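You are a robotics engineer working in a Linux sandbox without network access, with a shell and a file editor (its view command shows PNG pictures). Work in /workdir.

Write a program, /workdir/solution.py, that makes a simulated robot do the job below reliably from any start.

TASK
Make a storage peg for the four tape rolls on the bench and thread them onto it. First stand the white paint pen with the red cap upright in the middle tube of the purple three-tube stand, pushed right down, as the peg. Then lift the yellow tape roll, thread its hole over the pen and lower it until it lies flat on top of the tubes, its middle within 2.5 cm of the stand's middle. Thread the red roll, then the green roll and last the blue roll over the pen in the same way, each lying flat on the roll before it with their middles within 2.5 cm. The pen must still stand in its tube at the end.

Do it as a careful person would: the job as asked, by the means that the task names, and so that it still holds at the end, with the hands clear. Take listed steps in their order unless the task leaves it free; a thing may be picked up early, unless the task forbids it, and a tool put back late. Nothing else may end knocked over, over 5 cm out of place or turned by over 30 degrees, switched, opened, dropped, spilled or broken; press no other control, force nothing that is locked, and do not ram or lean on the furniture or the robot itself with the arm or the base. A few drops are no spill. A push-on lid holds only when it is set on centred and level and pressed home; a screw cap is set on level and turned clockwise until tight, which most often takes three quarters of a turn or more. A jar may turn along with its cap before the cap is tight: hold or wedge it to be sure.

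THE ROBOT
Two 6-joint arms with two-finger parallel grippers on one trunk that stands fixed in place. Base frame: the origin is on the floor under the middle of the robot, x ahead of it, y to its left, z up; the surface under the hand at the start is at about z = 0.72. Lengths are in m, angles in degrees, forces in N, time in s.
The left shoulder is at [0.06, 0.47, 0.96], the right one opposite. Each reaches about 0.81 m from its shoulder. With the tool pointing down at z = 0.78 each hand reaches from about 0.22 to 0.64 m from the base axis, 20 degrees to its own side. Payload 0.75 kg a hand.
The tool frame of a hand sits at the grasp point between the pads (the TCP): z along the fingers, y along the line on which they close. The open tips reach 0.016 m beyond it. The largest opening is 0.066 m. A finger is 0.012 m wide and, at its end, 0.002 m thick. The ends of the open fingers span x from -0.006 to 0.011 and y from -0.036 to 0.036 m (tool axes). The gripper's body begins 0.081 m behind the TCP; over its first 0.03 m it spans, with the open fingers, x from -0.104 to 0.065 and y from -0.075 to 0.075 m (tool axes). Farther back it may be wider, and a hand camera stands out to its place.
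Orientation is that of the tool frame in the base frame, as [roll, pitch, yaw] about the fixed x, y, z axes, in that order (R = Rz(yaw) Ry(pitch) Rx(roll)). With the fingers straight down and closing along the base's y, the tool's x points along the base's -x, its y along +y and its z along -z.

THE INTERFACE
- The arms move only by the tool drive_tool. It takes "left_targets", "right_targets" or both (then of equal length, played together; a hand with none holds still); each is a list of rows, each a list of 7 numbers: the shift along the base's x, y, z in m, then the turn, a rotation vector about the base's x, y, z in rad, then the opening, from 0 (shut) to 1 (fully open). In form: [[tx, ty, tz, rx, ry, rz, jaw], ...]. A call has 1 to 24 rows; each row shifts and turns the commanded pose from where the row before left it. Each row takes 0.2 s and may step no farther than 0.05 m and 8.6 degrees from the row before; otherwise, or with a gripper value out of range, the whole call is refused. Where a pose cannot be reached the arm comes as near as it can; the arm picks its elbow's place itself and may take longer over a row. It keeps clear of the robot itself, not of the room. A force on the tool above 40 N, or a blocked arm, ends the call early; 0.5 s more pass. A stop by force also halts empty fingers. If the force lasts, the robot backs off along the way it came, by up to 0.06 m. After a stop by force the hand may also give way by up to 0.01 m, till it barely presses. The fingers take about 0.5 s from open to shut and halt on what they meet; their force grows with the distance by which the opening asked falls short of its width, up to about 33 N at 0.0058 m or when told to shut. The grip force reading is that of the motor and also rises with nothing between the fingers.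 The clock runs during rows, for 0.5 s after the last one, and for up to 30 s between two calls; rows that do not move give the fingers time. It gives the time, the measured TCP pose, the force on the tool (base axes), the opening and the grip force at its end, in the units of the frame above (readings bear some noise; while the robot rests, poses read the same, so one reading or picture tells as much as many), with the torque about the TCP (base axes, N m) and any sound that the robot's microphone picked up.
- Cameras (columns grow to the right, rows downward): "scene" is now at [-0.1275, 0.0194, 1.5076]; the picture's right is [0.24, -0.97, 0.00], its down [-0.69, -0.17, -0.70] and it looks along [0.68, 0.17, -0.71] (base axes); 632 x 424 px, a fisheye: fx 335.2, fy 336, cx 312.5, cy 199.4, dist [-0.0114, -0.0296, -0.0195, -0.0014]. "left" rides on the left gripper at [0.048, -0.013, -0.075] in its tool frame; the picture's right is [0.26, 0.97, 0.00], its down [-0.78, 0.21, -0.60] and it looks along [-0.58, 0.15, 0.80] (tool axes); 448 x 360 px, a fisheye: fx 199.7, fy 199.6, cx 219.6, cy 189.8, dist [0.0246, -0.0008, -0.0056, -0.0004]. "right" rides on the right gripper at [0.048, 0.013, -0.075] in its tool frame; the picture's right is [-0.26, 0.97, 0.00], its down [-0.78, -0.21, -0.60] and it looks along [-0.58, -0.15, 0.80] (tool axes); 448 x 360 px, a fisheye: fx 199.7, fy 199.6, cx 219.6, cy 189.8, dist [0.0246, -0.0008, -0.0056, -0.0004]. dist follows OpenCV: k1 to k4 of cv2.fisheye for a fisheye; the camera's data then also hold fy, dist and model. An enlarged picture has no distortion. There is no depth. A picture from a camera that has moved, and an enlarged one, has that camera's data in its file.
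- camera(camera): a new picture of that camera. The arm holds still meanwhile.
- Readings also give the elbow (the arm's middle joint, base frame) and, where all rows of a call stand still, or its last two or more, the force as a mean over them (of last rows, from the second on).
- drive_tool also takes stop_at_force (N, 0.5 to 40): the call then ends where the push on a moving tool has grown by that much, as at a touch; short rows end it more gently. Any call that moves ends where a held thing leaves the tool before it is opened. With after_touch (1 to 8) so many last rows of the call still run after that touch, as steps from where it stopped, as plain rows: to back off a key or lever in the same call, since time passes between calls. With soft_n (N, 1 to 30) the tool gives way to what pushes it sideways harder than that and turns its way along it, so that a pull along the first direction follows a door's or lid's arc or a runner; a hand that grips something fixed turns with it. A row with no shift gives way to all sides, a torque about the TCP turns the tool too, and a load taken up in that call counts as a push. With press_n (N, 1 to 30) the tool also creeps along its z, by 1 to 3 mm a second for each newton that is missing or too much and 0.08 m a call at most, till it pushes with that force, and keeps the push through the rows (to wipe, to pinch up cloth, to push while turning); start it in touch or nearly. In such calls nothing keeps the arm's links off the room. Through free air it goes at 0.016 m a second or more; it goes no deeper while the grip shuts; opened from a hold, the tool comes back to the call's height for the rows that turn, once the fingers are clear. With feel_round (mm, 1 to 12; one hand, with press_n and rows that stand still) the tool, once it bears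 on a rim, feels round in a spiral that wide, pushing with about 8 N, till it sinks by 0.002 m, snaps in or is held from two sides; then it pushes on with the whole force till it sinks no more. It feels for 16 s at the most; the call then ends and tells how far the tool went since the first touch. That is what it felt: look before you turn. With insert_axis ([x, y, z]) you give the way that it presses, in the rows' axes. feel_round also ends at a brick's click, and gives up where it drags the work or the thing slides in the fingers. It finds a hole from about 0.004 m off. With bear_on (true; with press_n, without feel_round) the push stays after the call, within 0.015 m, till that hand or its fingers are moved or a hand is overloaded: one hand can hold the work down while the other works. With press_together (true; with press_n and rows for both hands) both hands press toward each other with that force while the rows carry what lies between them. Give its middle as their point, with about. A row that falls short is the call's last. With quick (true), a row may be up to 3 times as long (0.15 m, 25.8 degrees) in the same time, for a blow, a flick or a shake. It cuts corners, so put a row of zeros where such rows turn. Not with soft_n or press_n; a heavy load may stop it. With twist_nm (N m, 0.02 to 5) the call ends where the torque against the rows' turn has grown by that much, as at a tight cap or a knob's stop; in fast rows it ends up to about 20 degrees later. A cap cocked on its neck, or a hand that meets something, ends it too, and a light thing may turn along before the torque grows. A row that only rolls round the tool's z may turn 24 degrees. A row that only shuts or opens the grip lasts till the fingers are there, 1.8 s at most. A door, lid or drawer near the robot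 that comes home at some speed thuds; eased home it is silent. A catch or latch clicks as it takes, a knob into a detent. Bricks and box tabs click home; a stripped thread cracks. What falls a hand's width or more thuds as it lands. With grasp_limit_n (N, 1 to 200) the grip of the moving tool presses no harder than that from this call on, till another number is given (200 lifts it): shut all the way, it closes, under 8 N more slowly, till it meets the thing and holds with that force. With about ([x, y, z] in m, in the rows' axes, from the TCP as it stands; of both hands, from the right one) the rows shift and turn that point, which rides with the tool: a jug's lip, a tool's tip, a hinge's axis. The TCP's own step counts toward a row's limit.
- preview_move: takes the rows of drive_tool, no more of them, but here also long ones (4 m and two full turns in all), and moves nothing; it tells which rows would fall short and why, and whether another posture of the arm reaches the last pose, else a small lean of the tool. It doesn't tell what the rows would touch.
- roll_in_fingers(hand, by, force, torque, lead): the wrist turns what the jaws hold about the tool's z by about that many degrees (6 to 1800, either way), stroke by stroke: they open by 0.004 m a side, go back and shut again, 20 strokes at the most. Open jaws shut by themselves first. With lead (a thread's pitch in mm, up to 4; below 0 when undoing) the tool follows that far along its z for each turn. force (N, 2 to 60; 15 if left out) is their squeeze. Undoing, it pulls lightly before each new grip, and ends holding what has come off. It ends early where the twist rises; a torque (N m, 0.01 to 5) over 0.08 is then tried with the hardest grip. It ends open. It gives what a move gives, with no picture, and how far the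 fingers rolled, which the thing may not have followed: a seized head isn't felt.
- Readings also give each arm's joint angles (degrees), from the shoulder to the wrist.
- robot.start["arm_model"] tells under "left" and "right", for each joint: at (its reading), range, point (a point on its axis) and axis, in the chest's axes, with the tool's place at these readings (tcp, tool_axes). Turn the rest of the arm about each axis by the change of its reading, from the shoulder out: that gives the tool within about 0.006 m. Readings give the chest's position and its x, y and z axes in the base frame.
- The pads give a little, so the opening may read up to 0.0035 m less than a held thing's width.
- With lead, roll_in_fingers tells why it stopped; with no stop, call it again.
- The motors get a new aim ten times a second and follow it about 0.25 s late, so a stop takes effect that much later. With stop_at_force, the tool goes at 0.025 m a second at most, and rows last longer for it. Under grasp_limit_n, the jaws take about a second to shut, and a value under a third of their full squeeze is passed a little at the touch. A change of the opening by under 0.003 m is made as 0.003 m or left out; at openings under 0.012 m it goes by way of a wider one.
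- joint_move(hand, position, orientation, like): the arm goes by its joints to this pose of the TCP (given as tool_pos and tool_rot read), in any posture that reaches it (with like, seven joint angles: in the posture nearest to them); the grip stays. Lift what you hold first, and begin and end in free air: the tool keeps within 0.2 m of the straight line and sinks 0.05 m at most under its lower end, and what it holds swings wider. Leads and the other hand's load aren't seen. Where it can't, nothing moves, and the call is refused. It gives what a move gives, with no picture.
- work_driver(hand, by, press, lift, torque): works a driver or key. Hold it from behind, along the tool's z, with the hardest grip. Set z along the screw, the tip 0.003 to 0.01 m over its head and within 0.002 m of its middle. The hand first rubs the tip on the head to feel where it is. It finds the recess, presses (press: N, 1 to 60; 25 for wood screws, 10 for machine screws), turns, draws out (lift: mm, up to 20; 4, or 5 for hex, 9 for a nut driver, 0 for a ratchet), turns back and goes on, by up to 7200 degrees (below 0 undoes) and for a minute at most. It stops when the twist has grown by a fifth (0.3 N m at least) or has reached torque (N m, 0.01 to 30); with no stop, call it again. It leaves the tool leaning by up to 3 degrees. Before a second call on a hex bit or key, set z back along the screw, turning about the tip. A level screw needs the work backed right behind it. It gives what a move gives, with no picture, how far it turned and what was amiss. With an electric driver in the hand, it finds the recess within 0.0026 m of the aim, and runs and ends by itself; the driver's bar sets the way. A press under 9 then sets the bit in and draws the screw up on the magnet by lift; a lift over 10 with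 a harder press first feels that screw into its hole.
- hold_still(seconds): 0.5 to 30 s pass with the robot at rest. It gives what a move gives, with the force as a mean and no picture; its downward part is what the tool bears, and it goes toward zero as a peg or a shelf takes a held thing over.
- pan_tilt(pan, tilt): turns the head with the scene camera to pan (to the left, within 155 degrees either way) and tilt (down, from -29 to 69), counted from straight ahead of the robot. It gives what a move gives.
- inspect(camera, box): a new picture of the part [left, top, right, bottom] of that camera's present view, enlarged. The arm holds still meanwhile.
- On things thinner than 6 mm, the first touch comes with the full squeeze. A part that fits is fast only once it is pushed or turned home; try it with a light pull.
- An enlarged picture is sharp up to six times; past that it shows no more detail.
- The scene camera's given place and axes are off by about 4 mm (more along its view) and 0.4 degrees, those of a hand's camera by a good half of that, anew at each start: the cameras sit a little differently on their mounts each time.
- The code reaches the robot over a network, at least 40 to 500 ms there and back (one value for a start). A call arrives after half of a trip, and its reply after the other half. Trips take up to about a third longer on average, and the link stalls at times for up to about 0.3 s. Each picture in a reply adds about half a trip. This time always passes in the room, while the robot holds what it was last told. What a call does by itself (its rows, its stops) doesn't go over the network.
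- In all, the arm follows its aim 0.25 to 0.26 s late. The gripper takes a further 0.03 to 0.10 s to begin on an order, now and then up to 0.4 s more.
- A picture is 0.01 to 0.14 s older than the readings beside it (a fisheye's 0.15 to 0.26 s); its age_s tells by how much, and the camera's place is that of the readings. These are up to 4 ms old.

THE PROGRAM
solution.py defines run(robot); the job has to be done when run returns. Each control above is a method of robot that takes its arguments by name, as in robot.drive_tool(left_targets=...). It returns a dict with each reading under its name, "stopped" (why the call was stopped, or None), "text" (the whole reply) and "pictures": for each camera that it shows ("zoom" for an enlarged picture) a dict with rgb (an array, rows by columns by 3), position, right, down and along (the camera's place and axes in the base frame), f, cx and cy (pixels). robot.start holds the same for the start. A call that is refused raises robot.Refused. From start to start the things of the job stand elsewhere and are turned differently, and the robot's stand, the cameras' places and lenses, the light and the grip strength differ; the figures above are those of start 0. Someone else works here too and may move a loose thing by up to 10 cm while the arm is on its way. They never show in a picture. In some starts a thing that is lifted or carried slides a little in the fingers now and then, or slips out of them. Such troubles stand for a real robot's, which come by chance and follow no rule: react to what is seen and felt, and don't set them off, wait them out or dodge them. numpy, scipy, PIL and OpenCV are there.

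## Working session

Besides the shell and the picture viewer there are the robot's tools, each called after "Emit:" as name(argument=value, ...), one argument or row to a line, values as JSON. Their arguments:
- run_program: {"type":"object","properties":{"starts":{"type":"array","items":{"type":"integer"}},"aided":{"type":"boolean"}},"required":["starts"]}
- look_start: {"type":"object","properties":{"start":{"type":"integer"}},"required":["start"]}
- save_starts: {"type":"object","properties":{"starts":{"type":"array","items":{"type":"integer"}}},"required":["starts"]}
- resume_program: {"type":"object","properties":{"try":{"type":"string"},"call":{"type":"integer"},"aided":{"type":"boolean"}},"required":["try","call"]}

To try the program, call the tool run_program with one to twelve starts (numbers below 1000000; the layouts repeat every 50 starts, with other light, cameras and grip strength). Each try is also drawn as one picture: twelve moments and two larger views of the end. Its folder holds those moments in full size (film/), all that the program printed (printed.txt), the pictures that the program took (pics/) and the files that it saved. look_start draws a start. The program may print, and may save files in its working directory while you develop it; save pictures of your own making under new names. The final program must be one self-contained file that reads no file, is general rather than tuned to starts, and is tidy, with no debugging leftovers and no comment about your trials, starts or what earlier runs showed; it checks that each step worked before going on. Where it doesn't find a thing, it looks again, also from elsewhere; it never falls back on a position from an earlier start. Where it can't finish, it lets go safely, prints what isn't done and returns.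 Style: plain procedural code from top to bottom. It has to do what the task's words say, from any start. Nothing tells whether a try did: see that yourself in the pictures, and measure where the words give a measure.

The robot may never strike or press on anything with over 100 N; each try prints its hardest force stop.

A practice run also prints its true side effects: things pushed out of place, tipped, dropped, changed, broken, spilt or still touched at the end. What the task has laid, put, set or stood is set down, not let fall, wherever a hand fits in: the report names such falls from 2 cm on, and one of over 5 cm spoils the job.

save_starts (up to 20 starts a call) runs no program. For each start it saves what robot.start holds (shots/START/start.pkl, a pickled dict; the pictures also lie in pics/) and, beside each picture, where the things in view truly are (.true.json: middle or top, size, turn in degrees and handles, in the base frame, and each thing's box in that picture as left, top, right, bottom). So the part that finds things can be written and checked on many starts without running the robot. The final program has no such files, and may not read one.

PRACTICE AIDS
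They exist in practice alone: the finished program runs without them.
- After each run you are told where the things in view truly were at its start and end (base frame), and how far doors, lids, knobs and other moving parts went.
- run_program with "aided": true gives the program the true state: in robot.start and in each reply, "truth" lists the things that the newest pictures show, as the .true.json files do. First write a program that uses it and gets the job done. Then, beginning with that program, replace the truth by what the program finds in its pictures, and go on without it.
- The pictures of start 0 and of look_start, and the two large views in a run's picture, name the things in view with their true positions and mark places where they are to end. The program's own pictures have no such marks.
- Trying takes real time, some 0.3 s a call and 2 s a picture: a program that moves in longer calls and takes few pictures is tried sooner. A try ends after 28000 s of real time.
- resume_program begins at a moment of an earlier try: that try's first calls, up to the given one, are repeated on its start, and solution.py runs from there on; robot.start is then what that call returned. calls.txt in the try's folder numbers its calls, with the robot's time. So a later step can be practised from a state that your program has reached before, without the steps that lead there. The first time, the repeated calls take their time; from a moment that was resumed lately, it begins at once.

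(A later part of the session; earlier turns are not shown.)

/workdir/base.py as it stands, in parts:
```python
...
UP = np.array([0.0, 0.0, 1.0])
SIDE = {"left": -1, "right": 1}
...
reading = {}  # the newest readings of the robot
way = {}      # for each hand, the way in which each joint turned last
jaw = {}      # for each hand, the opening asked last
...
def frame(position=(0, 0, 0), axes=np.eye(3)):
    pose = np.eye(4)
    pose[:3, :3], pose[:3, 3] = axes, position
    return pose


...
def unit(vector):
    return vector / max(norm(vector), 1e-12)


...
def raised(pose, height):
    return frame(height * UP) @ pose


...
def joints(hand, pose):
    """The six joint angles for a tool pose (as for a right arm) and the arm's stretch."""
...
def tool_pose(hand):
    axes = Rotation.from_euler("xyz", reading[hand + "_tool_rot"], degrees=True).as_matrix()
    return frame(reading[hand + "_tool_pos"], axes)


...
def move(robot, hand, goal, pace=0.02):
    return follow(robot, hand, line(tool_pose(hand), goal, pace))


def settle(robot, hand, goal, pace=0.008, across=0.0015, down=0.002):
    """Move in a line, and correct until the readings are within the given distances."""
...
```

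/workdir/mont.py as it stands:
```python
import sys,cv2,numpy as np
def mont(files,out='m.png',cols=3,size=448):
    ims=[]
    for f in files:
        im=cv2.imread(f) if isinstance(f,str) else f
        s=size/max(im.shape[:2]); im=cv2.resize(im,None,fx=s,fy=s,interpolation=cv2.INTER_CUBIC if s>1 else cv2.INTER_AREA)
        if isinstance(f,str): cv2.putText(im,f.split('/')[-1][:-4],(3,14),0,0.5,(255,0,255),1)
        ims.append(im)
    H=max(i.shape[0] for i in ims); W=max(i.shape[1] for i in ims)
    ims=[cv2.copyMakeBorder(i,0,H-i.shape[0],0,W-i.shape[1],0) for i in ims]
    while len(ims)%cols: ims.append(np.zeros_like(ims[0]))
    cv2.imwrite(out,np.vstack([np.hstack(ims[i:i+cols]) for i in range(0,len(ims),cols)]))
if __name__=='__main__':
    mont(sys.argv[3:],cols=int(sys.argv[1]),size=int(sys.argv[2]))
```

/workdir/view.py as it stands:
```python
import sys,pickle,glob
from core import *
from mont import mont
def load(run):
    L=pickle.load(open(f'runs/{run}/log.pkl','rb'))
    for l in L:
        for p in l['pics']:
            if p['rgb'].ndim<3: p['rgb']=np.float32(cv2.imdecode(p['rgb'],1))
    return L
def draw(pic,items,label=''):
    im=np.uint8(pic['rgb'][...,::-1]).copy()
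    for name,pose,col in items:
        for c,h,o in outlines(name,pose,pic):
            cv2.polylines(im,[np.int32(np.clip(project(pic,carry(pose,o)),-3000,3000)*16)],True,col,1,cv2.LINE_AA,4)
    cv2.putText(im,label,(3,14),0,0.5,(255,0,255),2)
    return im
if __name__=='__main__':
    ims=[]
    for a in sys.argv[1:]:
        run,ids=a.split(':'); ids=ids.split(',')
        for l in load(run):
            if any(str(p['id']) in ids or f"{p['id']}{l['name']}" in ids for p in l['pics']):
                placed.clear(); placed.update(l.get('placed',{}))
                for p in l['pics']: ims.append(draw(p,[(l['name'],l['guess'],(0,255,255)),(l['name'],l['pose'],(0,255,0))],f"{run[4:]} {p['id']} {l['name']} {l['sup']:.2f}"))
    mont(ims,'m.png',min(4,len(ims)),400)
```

```bash
cd /workdir && grep -h 'GRIP yellow' runs/015_*/printed.txt; cat > exp7.py <<'E'
def run(robot):
    reading.update(robot.start)
    hand='left'
    for h in SIDE: way[h], jaw[h] = np.zeros(6), 1.0
    jaw[hand]=0
    way[hand]=np.sign(joints(hand, raised(tool_pose(hand), 0.01))[0] - joints(hand, tool_pose(hand))[0])
    def look(tag,pics=False):
        r=robot.inspect(camera='right',box=[150,40,310,190])
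        print(tag,reading[hand+'_tool_pos'],reading[hand+'_gripper_width'],reading[hand+'_gripper_force'],[(t['centre'],t['tilt']) for t in r['truth'] if t['name'] in('paint pen cap',) and abs(t['centre'][1])<0.5],[(t['centre'],t['tilt']) for t in r['truth'] if t['name']=='tape roll' and t['centre'][2]>0.76])
    look('start')
    T=raised(tool_pose(hand),0.002); y=T[:3,1]; y=y*np.sign(-y[0]); print(y, T[:3,2])
    for d in (0.003,0.006,0.009,0.012,0.015,0.018,0.021,0.024,0.027):
        move(robot,hand,frame(d*y)@T,0.002); look(f'in {d}')
    print('\n'.join(['.'*30]*6))
E
sed '/^def run(robot)/,$d' core.py > base.py; cat base.py exp7.py > solution.py
```

```text
GRIP yellow left z [0.64, 0.0, -0.77] x [-0.77, 0.0, -0.64] heading -80 cost 2.6
GRIP yellow left z [0.64, 0.0, -0.77] x [-0.77, 0.0, -0.64] heading 30 cost 2.5
GRIP yellow left z [0.64, 0.0, -0.77] x [-0.77, 0.0, -0.64] heading -80 cost 3.2
GRIP yellow left z [0.64, 0.0, -0.77] x [-0.77, 0.0, -0.64] heading -80 cost 3.4
GRIP yellow left z [0.64, 0.0, -0.77] x [-0.77, 0.0, -0.64] heading -70 cost 2.2
GRIP yellow left z [0.64, 0.0, -0.77] x [-0.77, 0.0, -0.64] heading -90 cost 3.7
GRIP yellow left z [0.64, 0.0, -0.77] x [-0.77, 0.0, -0.64] heading -70 cost 2.1
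```

Emit:
resume_program(
  try="015_start9",
  call=89,
  aided=true,
)

```text
start 9: the program ran to its end; ended at 162 s after 19 calls; force stops 0; side effects: tape roll is still touched; paint pen red/cap is still touched; picture: runs/019_start9/film.png
truly, at the start (base frame, m): paint pen middle [0.359, 0.08, 0.728], turned -90.0 degrees; paint pen stand middle well top [0.5, 0.103, 0.728], turned 90.0 degrees; tape roll middle [0.41, 0.285, 0.73], turned 177.0 degrees; assembly bench top [0.71, 0.05, 0.72], turned 0.0 degrees; tape roll middle [0.38, -0.028, 0.73], turned 96.0 degrees; tape roll middle [0.462, 0.427, 0.73], turned 158.0 degrees; masking tape middle [0.5, -0.15, 0.726], turned 0.0 degrees; paint pen cap middle [0.305, 0.08, 0.728], turned -90.0 degrees; paint pot cap middle [0.675, 0.325, 0.772], turned -92.0 degrees; paint pen stand middle [0.5, 0.103, 0.744], turned 90.0 degrees; printed mount middle [0.61, 0.215, 0.729], turned -88.0 degrees; paint pot middle [0.675, 0.325, 0.747], turned -92.0 degrees; printed vase middle [0.651, 0.471, 0.765], turned 20.0 degrees; paint pot cap middle [0.725, 0.295, 0.772], turned -88.0 degrees; printed mount middle [0.67, 0.22, 0.729], turned -95.0 degrees; ball bearing middle [0.605, -0.085, 0.723], turned -92.0 degrees
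truly, at the end (base frame, m): paint pen middle [0.49, 0.094, 0.79], turned 25.0 degrees; tape roll middle [0.48, 0.092, 0.78], turned 173.0 degrees; assembly bench top [0.71, 0.05, 0.72], turned 0.0 degrees; tape roll middle [0.38, -0.028, 0.73], turned 96.0 degrees; tape roll middle [0.462, 0.427, 0.73], turned 158.0 degrees; masking tape middle [0.5, -0.15, 0.726], turned 0.0 degrees; paint pen stand middle [0.495, 0.099, 0.744], turned 90.0 degrees; paint pen cap middle [0.482, 0.089, 0.843], turned 25.0 degrees; brass insert middle [0.605, 0.145, 0.726], turned -92.0 degrees; brass insert middle [0.64, 0.125, 0.726], turned -88.0 degrees; idler wheel middle [0.612, 0.0, 0.729], turned -88.0 degrees; printed mount middle [0.61, 0.215, 0.729], turned -88.0 degrees; brass insert middle [0.675, 0.14, 0.726], turned -95.0 degrees; idler wheel middle [0.68, 0.02, 0.729], turned -95.0 degrees; printed mount middle [0.67, 0.22, 0.729], turned -95.0 degrees; ball bearing middle [0.605, -0.085, 0.723], turned -92.0 degrees
start [0.5377, 0.1084, 0.7846] 0.0059 33.0 [([0.504, 0.103, 0.843], 0)] [([0.505, 0.101, 0.779], 0)]
[-0.94072178 -0.33790768 -0.02934177] [ 0.22469542 -0.55605951 -0.80019359]
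in 0.003 [0.5372, 0.1065, 0.7858] 0.0059 33.1 [([0.503, 0.102, 0.843], 0)] [([0.504, 0.099, 0.78], 0)]
in 0.006 [0.5317, 0.1066, 0.786] 0.0059 33.0 [([0.499, 0.101, 0.843], 3)] [([0.499, 0.099, 0.78], 0)]
in 0.009 [0.5298, 0.1055, 0.7868] 0.0059 32.9 [([0.496, 0.098, 0.843], 4)] [([0.496, 0.098, 0.78], 0)]
in 0.012 [0.5264, 0.1038, 0.7862] 0.0059 32.8 [([0.494, 0.097, 0.843], 6)] [([0.494, 0.096, 0.78], 0)]
in 0.015 [0.5233, 0.1032, 0.7869] 0.0059 33.0 [([0.49, 0.095, 0.843], 8)] [([0.491, 0.096, 0.781], 0)]
in 0.018 [0.5215, 0.1036, 0.7856] 0.0059 33.4 [([0.489, 0.094, 0.843], 9)] [([0.489, 0.096, 0.78], 1)]
in 0.021 [0.5178, 0.1006, 0.7871] 0.0059 32.9 [([0.486, 0.091, 0.843], 10)] [([0.485, 0.093, 0.781], 0)]
in 0.024 [0.5158, 0.1002, 0.7869] 0.0059 33.3 [([0.484, 0.09, 0.843], 10)] [([0.483, 0.092, 0.781], 0)]
in 0.027 [0.5134, 0.0996, 0.7859] 0.0059 33.0 [([0.482, 0.089, 0.843], 10)] [([0.481, 0.092, 0.78], 0)]
..............................
..............................
..............................
..............................
..............................
..............................
```

```bash
cd /workdir && ls runs/019_start9/pics | tail -24; python3 - <<'E'
import cv2,glob
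from mont import mont
fs=sorted(glob.glob('runs/019_start9/pics/*zoom.png'))
ims=[cv2.imread(f) for f in fs[-10:]]
print([i.shape for i in ims])
a=cv2.imread('runs/015_start9/pics/088_zoom.png'); print(a.shape)
mont([ims[0],ims[4],ims[9],a],'m.png',2,700)
E
```

```text
112_zoom.json
112_zoom.png
113_zoom.json
113_zoom.png
115_zoom.json
115_zoom.png
117_zoom.json
117_zoom.png
119_zoom.json
119_zoom.png
122_zoom.json
122_zoom.png
124_zoom.json
124_zoom.png
126_zoom.json
126_zoom.png
128_zoom.json
128_zoom.png
131_zoom.json
131_zoom.png
133_zoom.json
133_zoom.png
[(448, 448, 3), (448, 448, 3), (448, 448, 3), (448, 448, 3), (448, 448, 3), (448, 448, 3), (448, 448, 3), (448, 448, 3), (448, 448, 3), (448, 448, 3)][ WARN:0@0.099] global loadsave.cpp:275 findDecoder imread_('runs/015_start9/pics/088_zoom.png'): can't open/read file: check file path/integrity
Traceback (most recent call last):
  File "<stdin>", line 6, in <module>
AttributeError: 'NoneType' object has no attribute 'shape'
```

View /workdir/m.png

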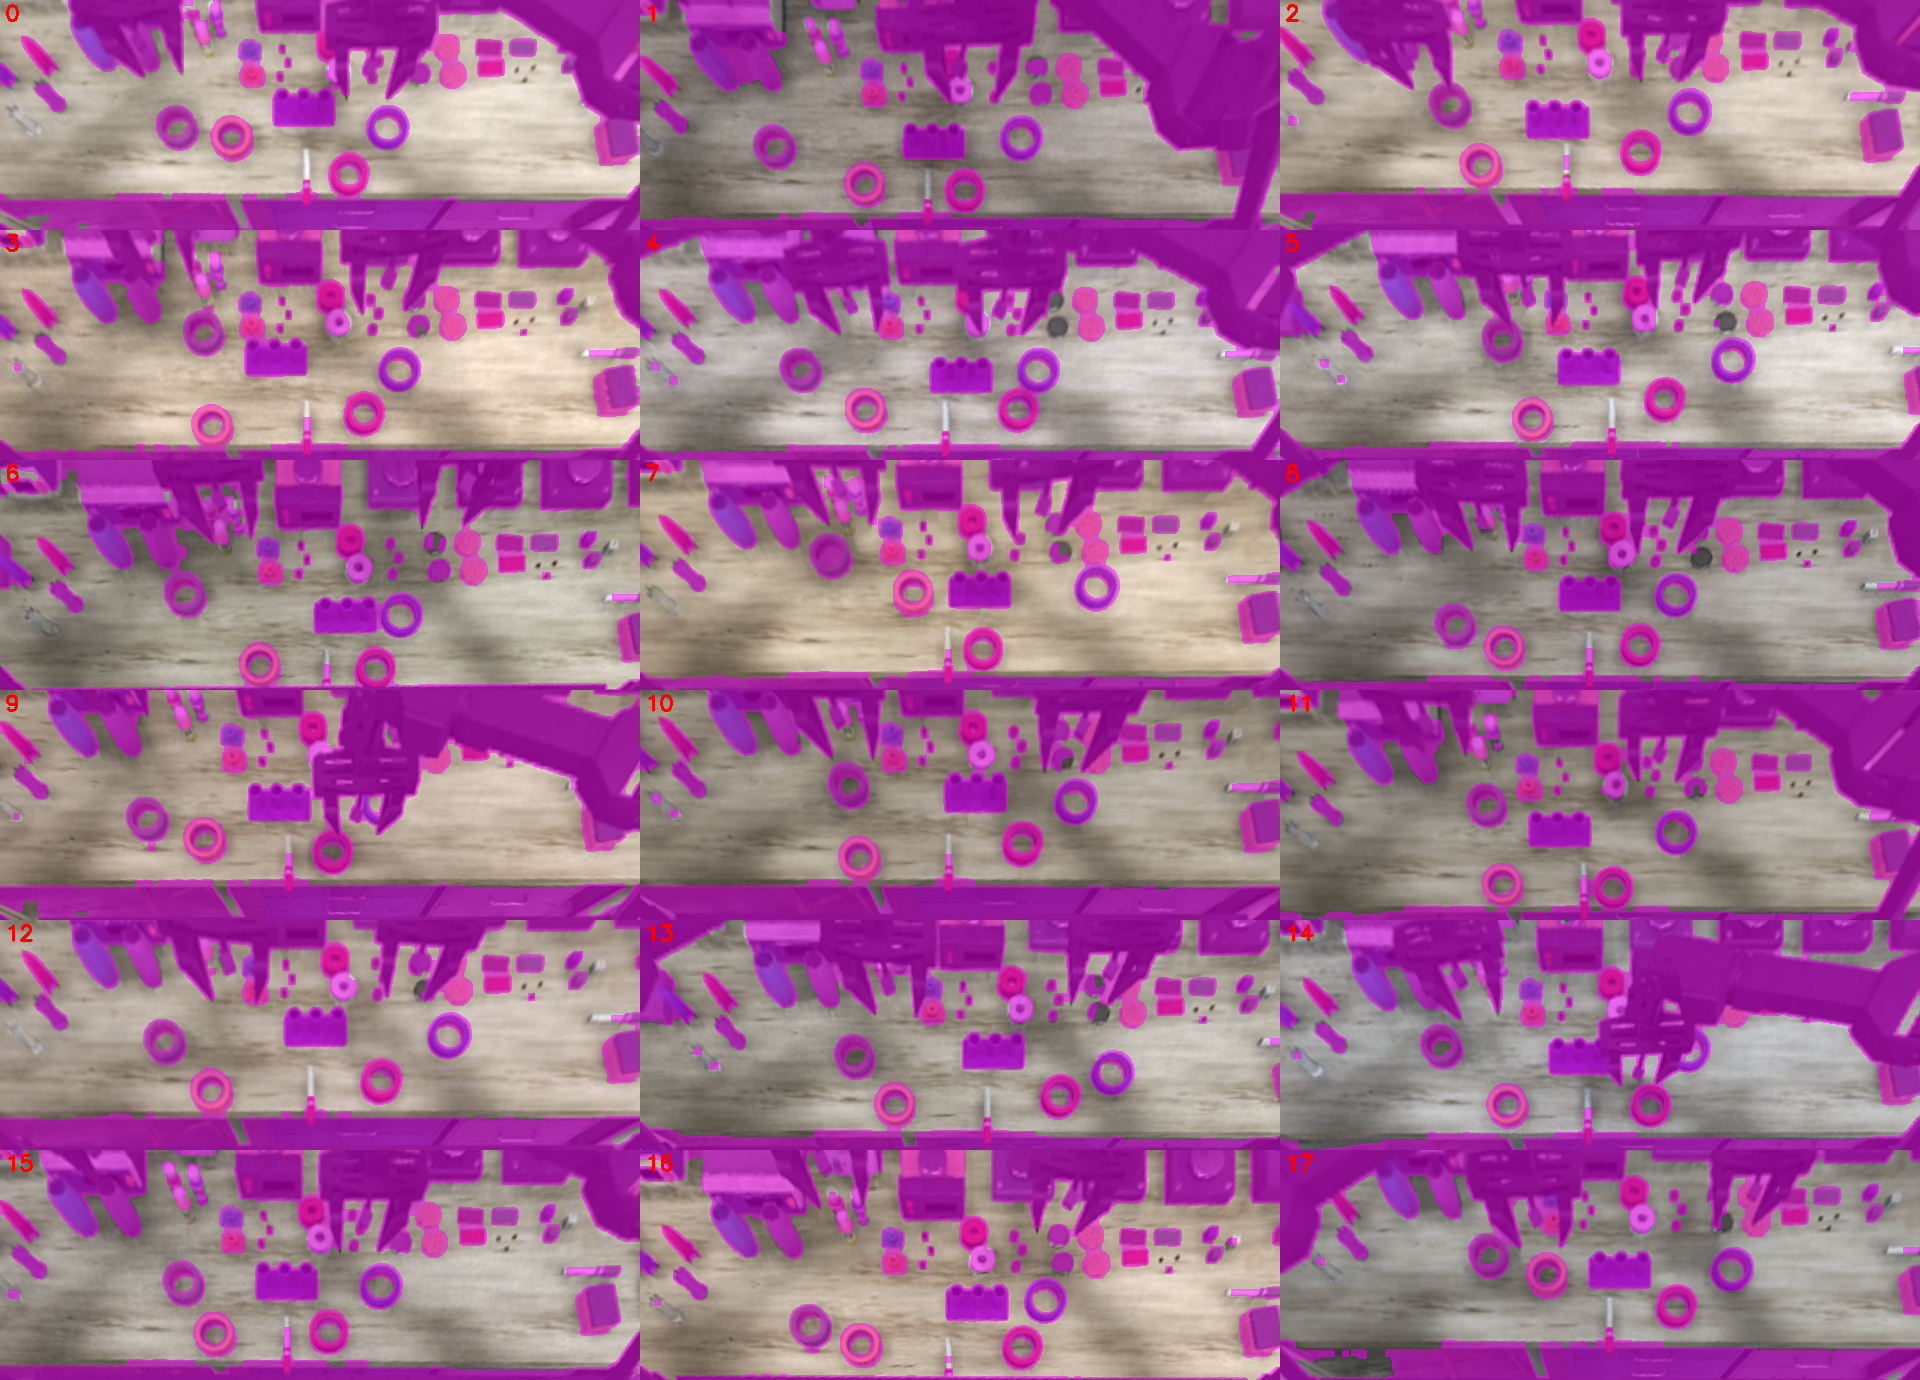

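```bash
cd /workdir && python3 - <<'E'
import cv2,glob
from mont import mont
from view import load
import numpy as np
fs=sorted(glob.glob('runs/019_start9/pics/*zoom.png'))
ims=[cv2.imread(f) for f in fs[-10:]]
a=[p for l in load('015_start9') for p in l['pics'] if p['id']==88][0]
mont([ims[0],ims[4],ims[9],np.uint8(a['rgb'][...,::-1]).copy()],'m.png',2,700)
E
```

```text
(no output)
```

View /workdir/m.png

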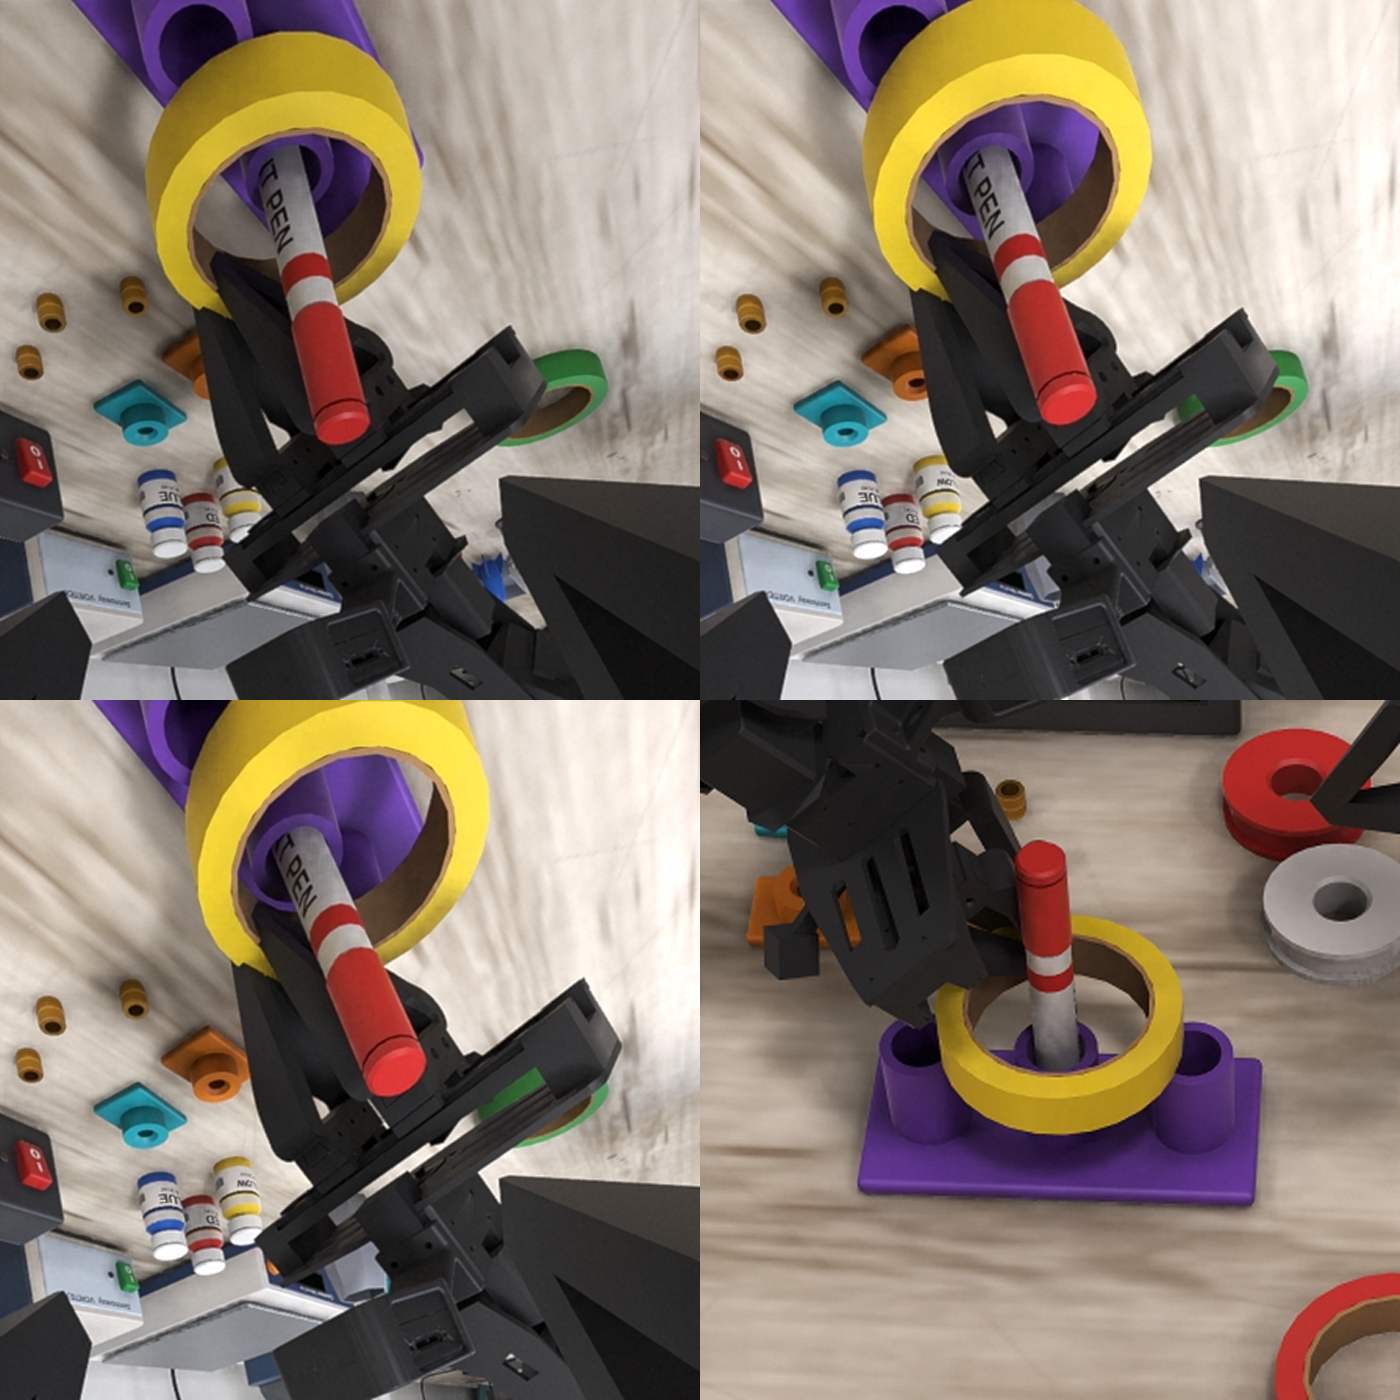

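```bash
cd /workdir && cat > exp7.py <<'E'
def run(robot):
    reading.update(robot.start)
    hand='left'
    for h in SIDE: way[h], jaw[h] = np.zeros(6), 1.0
    jaw[hand]=0
    way[hand]=np.sign(joints(hand, raised(tool_pose(hand), 0.01))[0] - joints(hand, tool_pose(hand))[0])
    def look():
        r=robot.inspect(camera='right',box=[150,40,310,190])
        cap=[np.array(t['centre']) for t in r['truth'] if t['name'] in('paint pen cap',) and abs(t['centre'][1])<0.5][0]
        roll=[np.array(t['centre']) for t in r['truth'] if t['name']=='tape roll' and t['centre'][2]>0.76][0]
        return cap,roll
    T=tool_pose(hand); y=T[:3,1]*[1,1,0]; y=unit(y*np.sign(-y[0])); b=-unit(T[:3,2]*[1,1,0]); print(y,b)
    for back,up in ((0,0.003),(0.005,0.003),(0.01,0.003),(0,0.012),(0,0.022),(0,0.032),(-0.006,0.022)):
        T0=frame(back*b+up*UP)@T
        settle(robot,hand,frame(-0.008*y)@T0); cap0,_=look()
        for d in np.arange(-0.003,0.018,0.003):
            move(robot,hand,frame(d*y)@T0,0.003); cap,roll=look()
            o=roll-cap
            print(back,up,'in',round(d,3),'roll-cap in/back/up',np.round([o@y*1000,o@b*1000,(roll[2]-0.778)*1000],1),'cap moved',np.round((cap-cap0)*1000))
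            if norm(cap-cap0)>0.0025: break
        move(robot,hand,frame(-0.008*y)@T0,0.003)
    print('\n'.join(['.'*30]*6))
E
cat base.py exp7.py > solution.py
```

```text
(no output)
```

Emit:
resume_program(
  try="015_start9",
  call=89,
  aided=true,
)

```text
start 9: the program ran to its end; ended at 242 s after 93 calls; force stops 0; side effects: tape roll is still touched; picture: runs/020_start9/film.png
truly, at the start (base frame, m): paint pen middle [0.359, 0.08, 0.728], turned -90.0 degrees; paint pen stand middle well top [0.5, 0.103, 0.728], turned 90.0 degrees; tape roll middle [0.41, 0.285, 0.73], turned 177.0 degrees; assembly bench top [0.71, 0.05, 0.72], turned 0.0 degrees; tape roll middle [0.38, -0.028, 0.73], turned 96.0 degrees; tape roll middle [0.462, 0.427, 0.73], turned 158.0 degrees; masking tape middle [0.5, -0.15, 0.726], turned 0.0 degrees; paint pen cap middle [0.305, 0.08, 0.728], turned -90.0 degrees; paint pot cap middle [0.675, 0.325, 0.772], turned -92.0 degrees; paint pen stand middle [0.5, 0.103, 0.744], turned 90.0 degrees; printed mount middle [0.61, 0.215, 0.729], turned -88.0 degrees; paint pot middle [0.675, 0.325, 0.747], turned -92.0 degrees; printed vase middle [0.651, 0.471, 0.765], turned 20.0 degrees; paint pot cap middle [0.725, 0.295, 0.772], turned -88.0 degrees; printed mount middle [0.67, 0.22, 0.729], turned -95.0 degrees; ball bearing middle [0.605, -0.085, 0.723], turned -92.0 degrees
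truly, at the end (base frame, m): paint pen middle [0.504, 0.103, 0.789], turned 17.0 degrees; paint pen stand middle well top [0.501, 0.103, 0.728], turned 90.0 degrees; tape roll middle [0.514, 0.094, 0.804], turned 174.0 degrees; assembly bench top [0.71, 0.05, 0.72], turned 0.0 degrees; tape roll middle [0.38, -0.028, 0.73], turned 96.0 degrees; tape roll middle [0.462, 0.427, 0.73], turned 158.0 degrees; masking tape middle [0.5, -0.15, 0.726], turned 0.0 degrees; paint pen cap middle [0.504, 0.103, 0.843], turned 17.0 degrees; paint pen stand middle [0.501, 0.103, 0.744], turned 90.0 degrees; brass insert middle [0.605, 0.145, 0.726], turned -92.0 degrees; brass insert middle [0.64, 0.125, 0.726], turned -88.0 degrees; idler wheel middle [0.612, 0.0, 0.729], turned -88.0 degrees; printed mount middle [0.61, 0.215, 0.729], turned -88.0 degrees; brass insert middle [0.675, 0.14, 0.726], turned -95.0 degrees; idler wheel middle [0.68, 0.02, 0.729], turned -95.0 degrees; printed mount middle [0.67, 0.22, 0.729], turned -95.0 degrees
n 0.003 roll-cap in/back/up [ 0.7 -1.9  4. ] cap moved [-2. -1.  0.]
0 0.003 in 0.006 roll-cap in/back/up [ 0.3 -0.9  3. ] cap moved [-5. -3.  0.]
0.005 0.003 in -0.003 roll-cap in/back/up [-3.2  3.   0. ] cap moved [0. 0. 0.]
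0.005 0.003 in 0.0 roll-cap in/back/up [2.5 2.1 1. ] cap moved [0. 0. 0.]
0.005 0.003 in 0.003 roll-cap in/back/up [2.5 2.1 3. ] cap moved [0. 0. 0.]
0.005 0.003 in 0.006 roll-cap in/back/up [5.  4.1 4. ] cap moved [-1. -1.  0.]
0.005 0.003 in 0.009 roll-cap in/back/up [5.6 5.4 4. ] cap moved [-2. -4.  0.]
0.01 0.003 in -0.003 roll-cap in/back/up [-4.  8.  0.] cap moved [0. 0. 0.]
0.01 0.003 in 0.0 roll-cap in/back/up [1.1 8.9 0. ] cap moved [0. 0. 0.]
0.01 0.003 in 0.003 roll-cap in/back/up [3.  6.5 5. ] cap moved [0. 0. 0.]
0.01 0.003 in 0.006 roll-cap in/back/up [7.1 7.1 3. ] cap moved [0. 0. 0.]
0.01 0.003 in 0.009 roll-cap in/back/up [9.3 6.9 3. ] cap moved [0. 0. 0.]
0.01 0.003 in 0.012 roll-cap in/back/up [12.2  8.   4. ] cap moved [0. 0. 0.]
0.01 0.003 in 0.015 roll-cap in/back/up [13.1  8.4  3. ] cap moved [-1. -1.  0.]
0 0.012 in -0.003 roll-cap in/back/up [-2.5 -2.1 10. ] cap moved [0. 0. 0.]
0 0.012 in 0.0 roll-cap in/back/up [ 0.1 -3.2 13. ] cap moved [0. 0. 0.]
0 0.012 in 0.003 roll-cap in/back/up [ 0.7 -1.9 12. ] cap moved [-2. -1.  0.]
0 0.012 in 0.006 roll-cap in/back/up [ 1.6 -1.5 13. ] cap moved [-3. -3.  0.]
0 0.022 in -0.003 roll-cap in/back/up [-3.8 -1.5 18. ] cap moved [0. 0. 0.]
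0 0.022 in 0.0 roll-cap in/back/up [ 0.4 -4.1 23. ] cap moved [0. 0. 0.]
0 0.022 in 0.003 roll-cap in/back/up [ 1.  -2.8 22. ] cap moved [-1. -1.  0.]
0 0.022 in 0.006 roll-cap in/back/up [ 1.6 -1.5 22. ] cap moved [-4. -2.  0.]
0 0.032 in -0.003 roll-cap in/back/up [-1.2 -2.6 27. ] cap moved [0. 0. 0.]
0 0.032 in 0.0 roll-cap in/back/up [ 0.1 -3.2 32. ] cap moved [0. 0. 0.]
0 0.032 in 0.003 roll-cap in/back/up [ 1.6 -1.5 32. ] cap moved [-2. -1.  0.]
0 0.032 in 0.006 roll-cap in/back/up [ 1.6 -1.5 33. ] cap moved [-3. -3.  0.]
-0.006 0.022 in -0.003 roll-cap in/back/up [ -3.9 -10.   19. ] cap moved [0. 0. 0.]
-0.006 0.022 in 0.0 roll-cap in/back/up [-0.5 -7.6 20. ] cap moved [-1. -1.  0.]
-0.006 0.022 in 0.003 roll-cap in/back/up [ 0.8 -8.2 22. ] cap moved [-2. -1.  0.]
-0.006 0.022 in 0.006 roll-cap in/back/up [ 0.5 -7.2 22. ] cap moved [-5. -3.  0.]
..............................
..............................
..............................
..............................
..............................
..............................
```

```bash
cd /workdir && grep -h -A4 '^>pick_up' runs/015_*/printed.txt runs/012_*/printed.txt | grep ' locate ' | sed 's/.*locate \([a-z]*\) sup \([0-9.]*\)\( REJECTED\)\?.* d\[/\1 \2\3 [/' | cut -c1-70 | paste - - 
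```

```text
pen 0.95 [-5.4 29.   0.3  0.4 -1.   0.9]	yellow 1.00 [ -6.8 -13.8  -6.    0.1   0.5  -3.2]
yellow 1.00 [ 3.5 -1.4 -4.6 -0.3 -0.9 -3.1]	red 1.00 [-11.7  29.6   1.9   2.8  -1.9   1.7]
green 1.00 [ -5.7 -12.3  -5.4  -0.    0.3  -4.2]	blue 0.98 [-21.2   5.5 -12.1  -3.1   2.   -2.2]
pen 0.96 [  7.7  12.3 -14.6   0.1   3.7   2.1]	yellow 1.00 [19.  -9.4  3.4 -1.3 -0.2 -6. ]
red 1.00 [19.8  7.7 -8.1  1.2  1.6 -8.3]	red 1.00 [ 13.    8.5 -11.7   1.3   2.4  -3.8]
green 1.00 [15.5 -8.   4.1 -2.2 -0.1 -2. ]	blue 1.00 [  5.3 -10.1  -5.    0.5   1.2  -5.4]
pen 0.84 [ 6.7 -0.1 -0.4 -0.1 -1.5 -0. ]	pen 0.81 [ 1.1 18.  -1.9 -0.2  1.8 -3.4]
pen 0.96 [ 4.4  6.4 -6.3 -0.5  1.6  0.3]	yellow 0.95 [-3.4 -7.8 -0.1 -1.1 -0.  -0.4]
red 0.99 [-3.6  6.  -1.4 -0.2  0.   1.5]	red 1.00 [-5.9  6.5 -1.3 -0.2 -0.1 -3. ]
green 1.00 [-1.6 -8.5 -1.2 -1.  -0.2 -0.8]	blue 1.00 [ 7.4  0.8  2.6 -2.4 -1.2 -2.2]
pen 0.97 [ 10.2  24.9 -13.8   0.2   3.2   4. ]	yellow 1.00 [10.2 -9.8  5.1 -2.7  1.2 -2.6]
red 1.00 [  9.8  14.4 -11.2  -0.1   2.6  -4.3]	green 1.00 [ 7.6 -9.4  1.1 -3.2  1.2 -1.2]
blue 0.99 [-16.7  -1.  -13.4  -2.4   2.5  -4.7]	pen 0.90 [-6.8  0.6  0.4  0.   0.4  0.1]
pen 0.95 [ 1.7 -1.3 -5.7  2.1  0.3 -1.7]	yellow 1.00 [-13.3  -5.4  -8.6   1.1  -0.3  -0.2]
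red 0.99 [-8.8  0.5 -3.3 -0.6  1.5 -5.6]	green 1.00 [-16.  -16.1  -6.1   1.6   0.6  -3.6]
green 0.99 [-17.2 -14.1  -9.7   1.8   0.6  -1.3]	green 0.99 [-16.5 -17.   -9.4   1.7   0.5  -3.6]
green 0.99 [-16.5 -14.4  -9.3   1.8   0.7  -4.2]	blue 1.00 [-1.1  1.3 -1.2  1.5 -0.9 -1.9]
pen 0.95 [-8.1 -9.  -5.5  0.6  0.7 -0.1]	yellow 0.99 [-18.4  -3.6  -6.3   1.    1.5  -1.5]
red 1.00 [-14.1  -8.7   0.4  -1.4  -0.5  -1.7]	green 0.99 [-18.   -5.9  -5.7   0.6   2.   -4.3]
blue 0.98 [-19.5   0.8  -5.5  -1.8   0.5  -2.9]	pen 0.10 REJECTED [-5.1  0.2  5.3 -0.   0.6  0.1]
pen 0.06 REJECTED [  5.1  65.1 -43.2  -0.    0.2  -0.1]	pen 0.09 REJECTED [ 1.4  1.8  1.7 -0.  -0.5  1.5]
pen 0.08 REJECTED [  4.3  64.6 -39.6   0.1   0.5  -1.1]	pen 0.07 REJECTED [-0.4 -0.1 -1.3 -0.  -1.2 -0.3]
pen 0.12 REJECTED [ 1.   1.1 -2.3  0.   1.1  0.6]	pen 0.12 REJECTED [ 4.6  1.7 -5.4 -0.   1.   1.9]
pen 0.07 REJECTED [  1.6  63.4 -33.6  -0.   -0.5  -0.5]	pen 0.96 [  5.3   7.9 -13.9   0.2   4.2   1.7]
pen 0.09 REJECTED [ 3.8  4.6  8.8 -0.  -0.3  3.6]	pen 0.95 [  7.4  22.6 -17.    0.2   3.8   3.9]
pen 0.78 [-6.7  0.4  3.  -0.  -0.3 -0.1]	pen 0.93 [-1.3 -2.3 -7.8  0.9  0.6 -1.7]
yellow 1.00 [-12.9  -5.3  -8.7   1.3  -0.5  -0.1]	
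```

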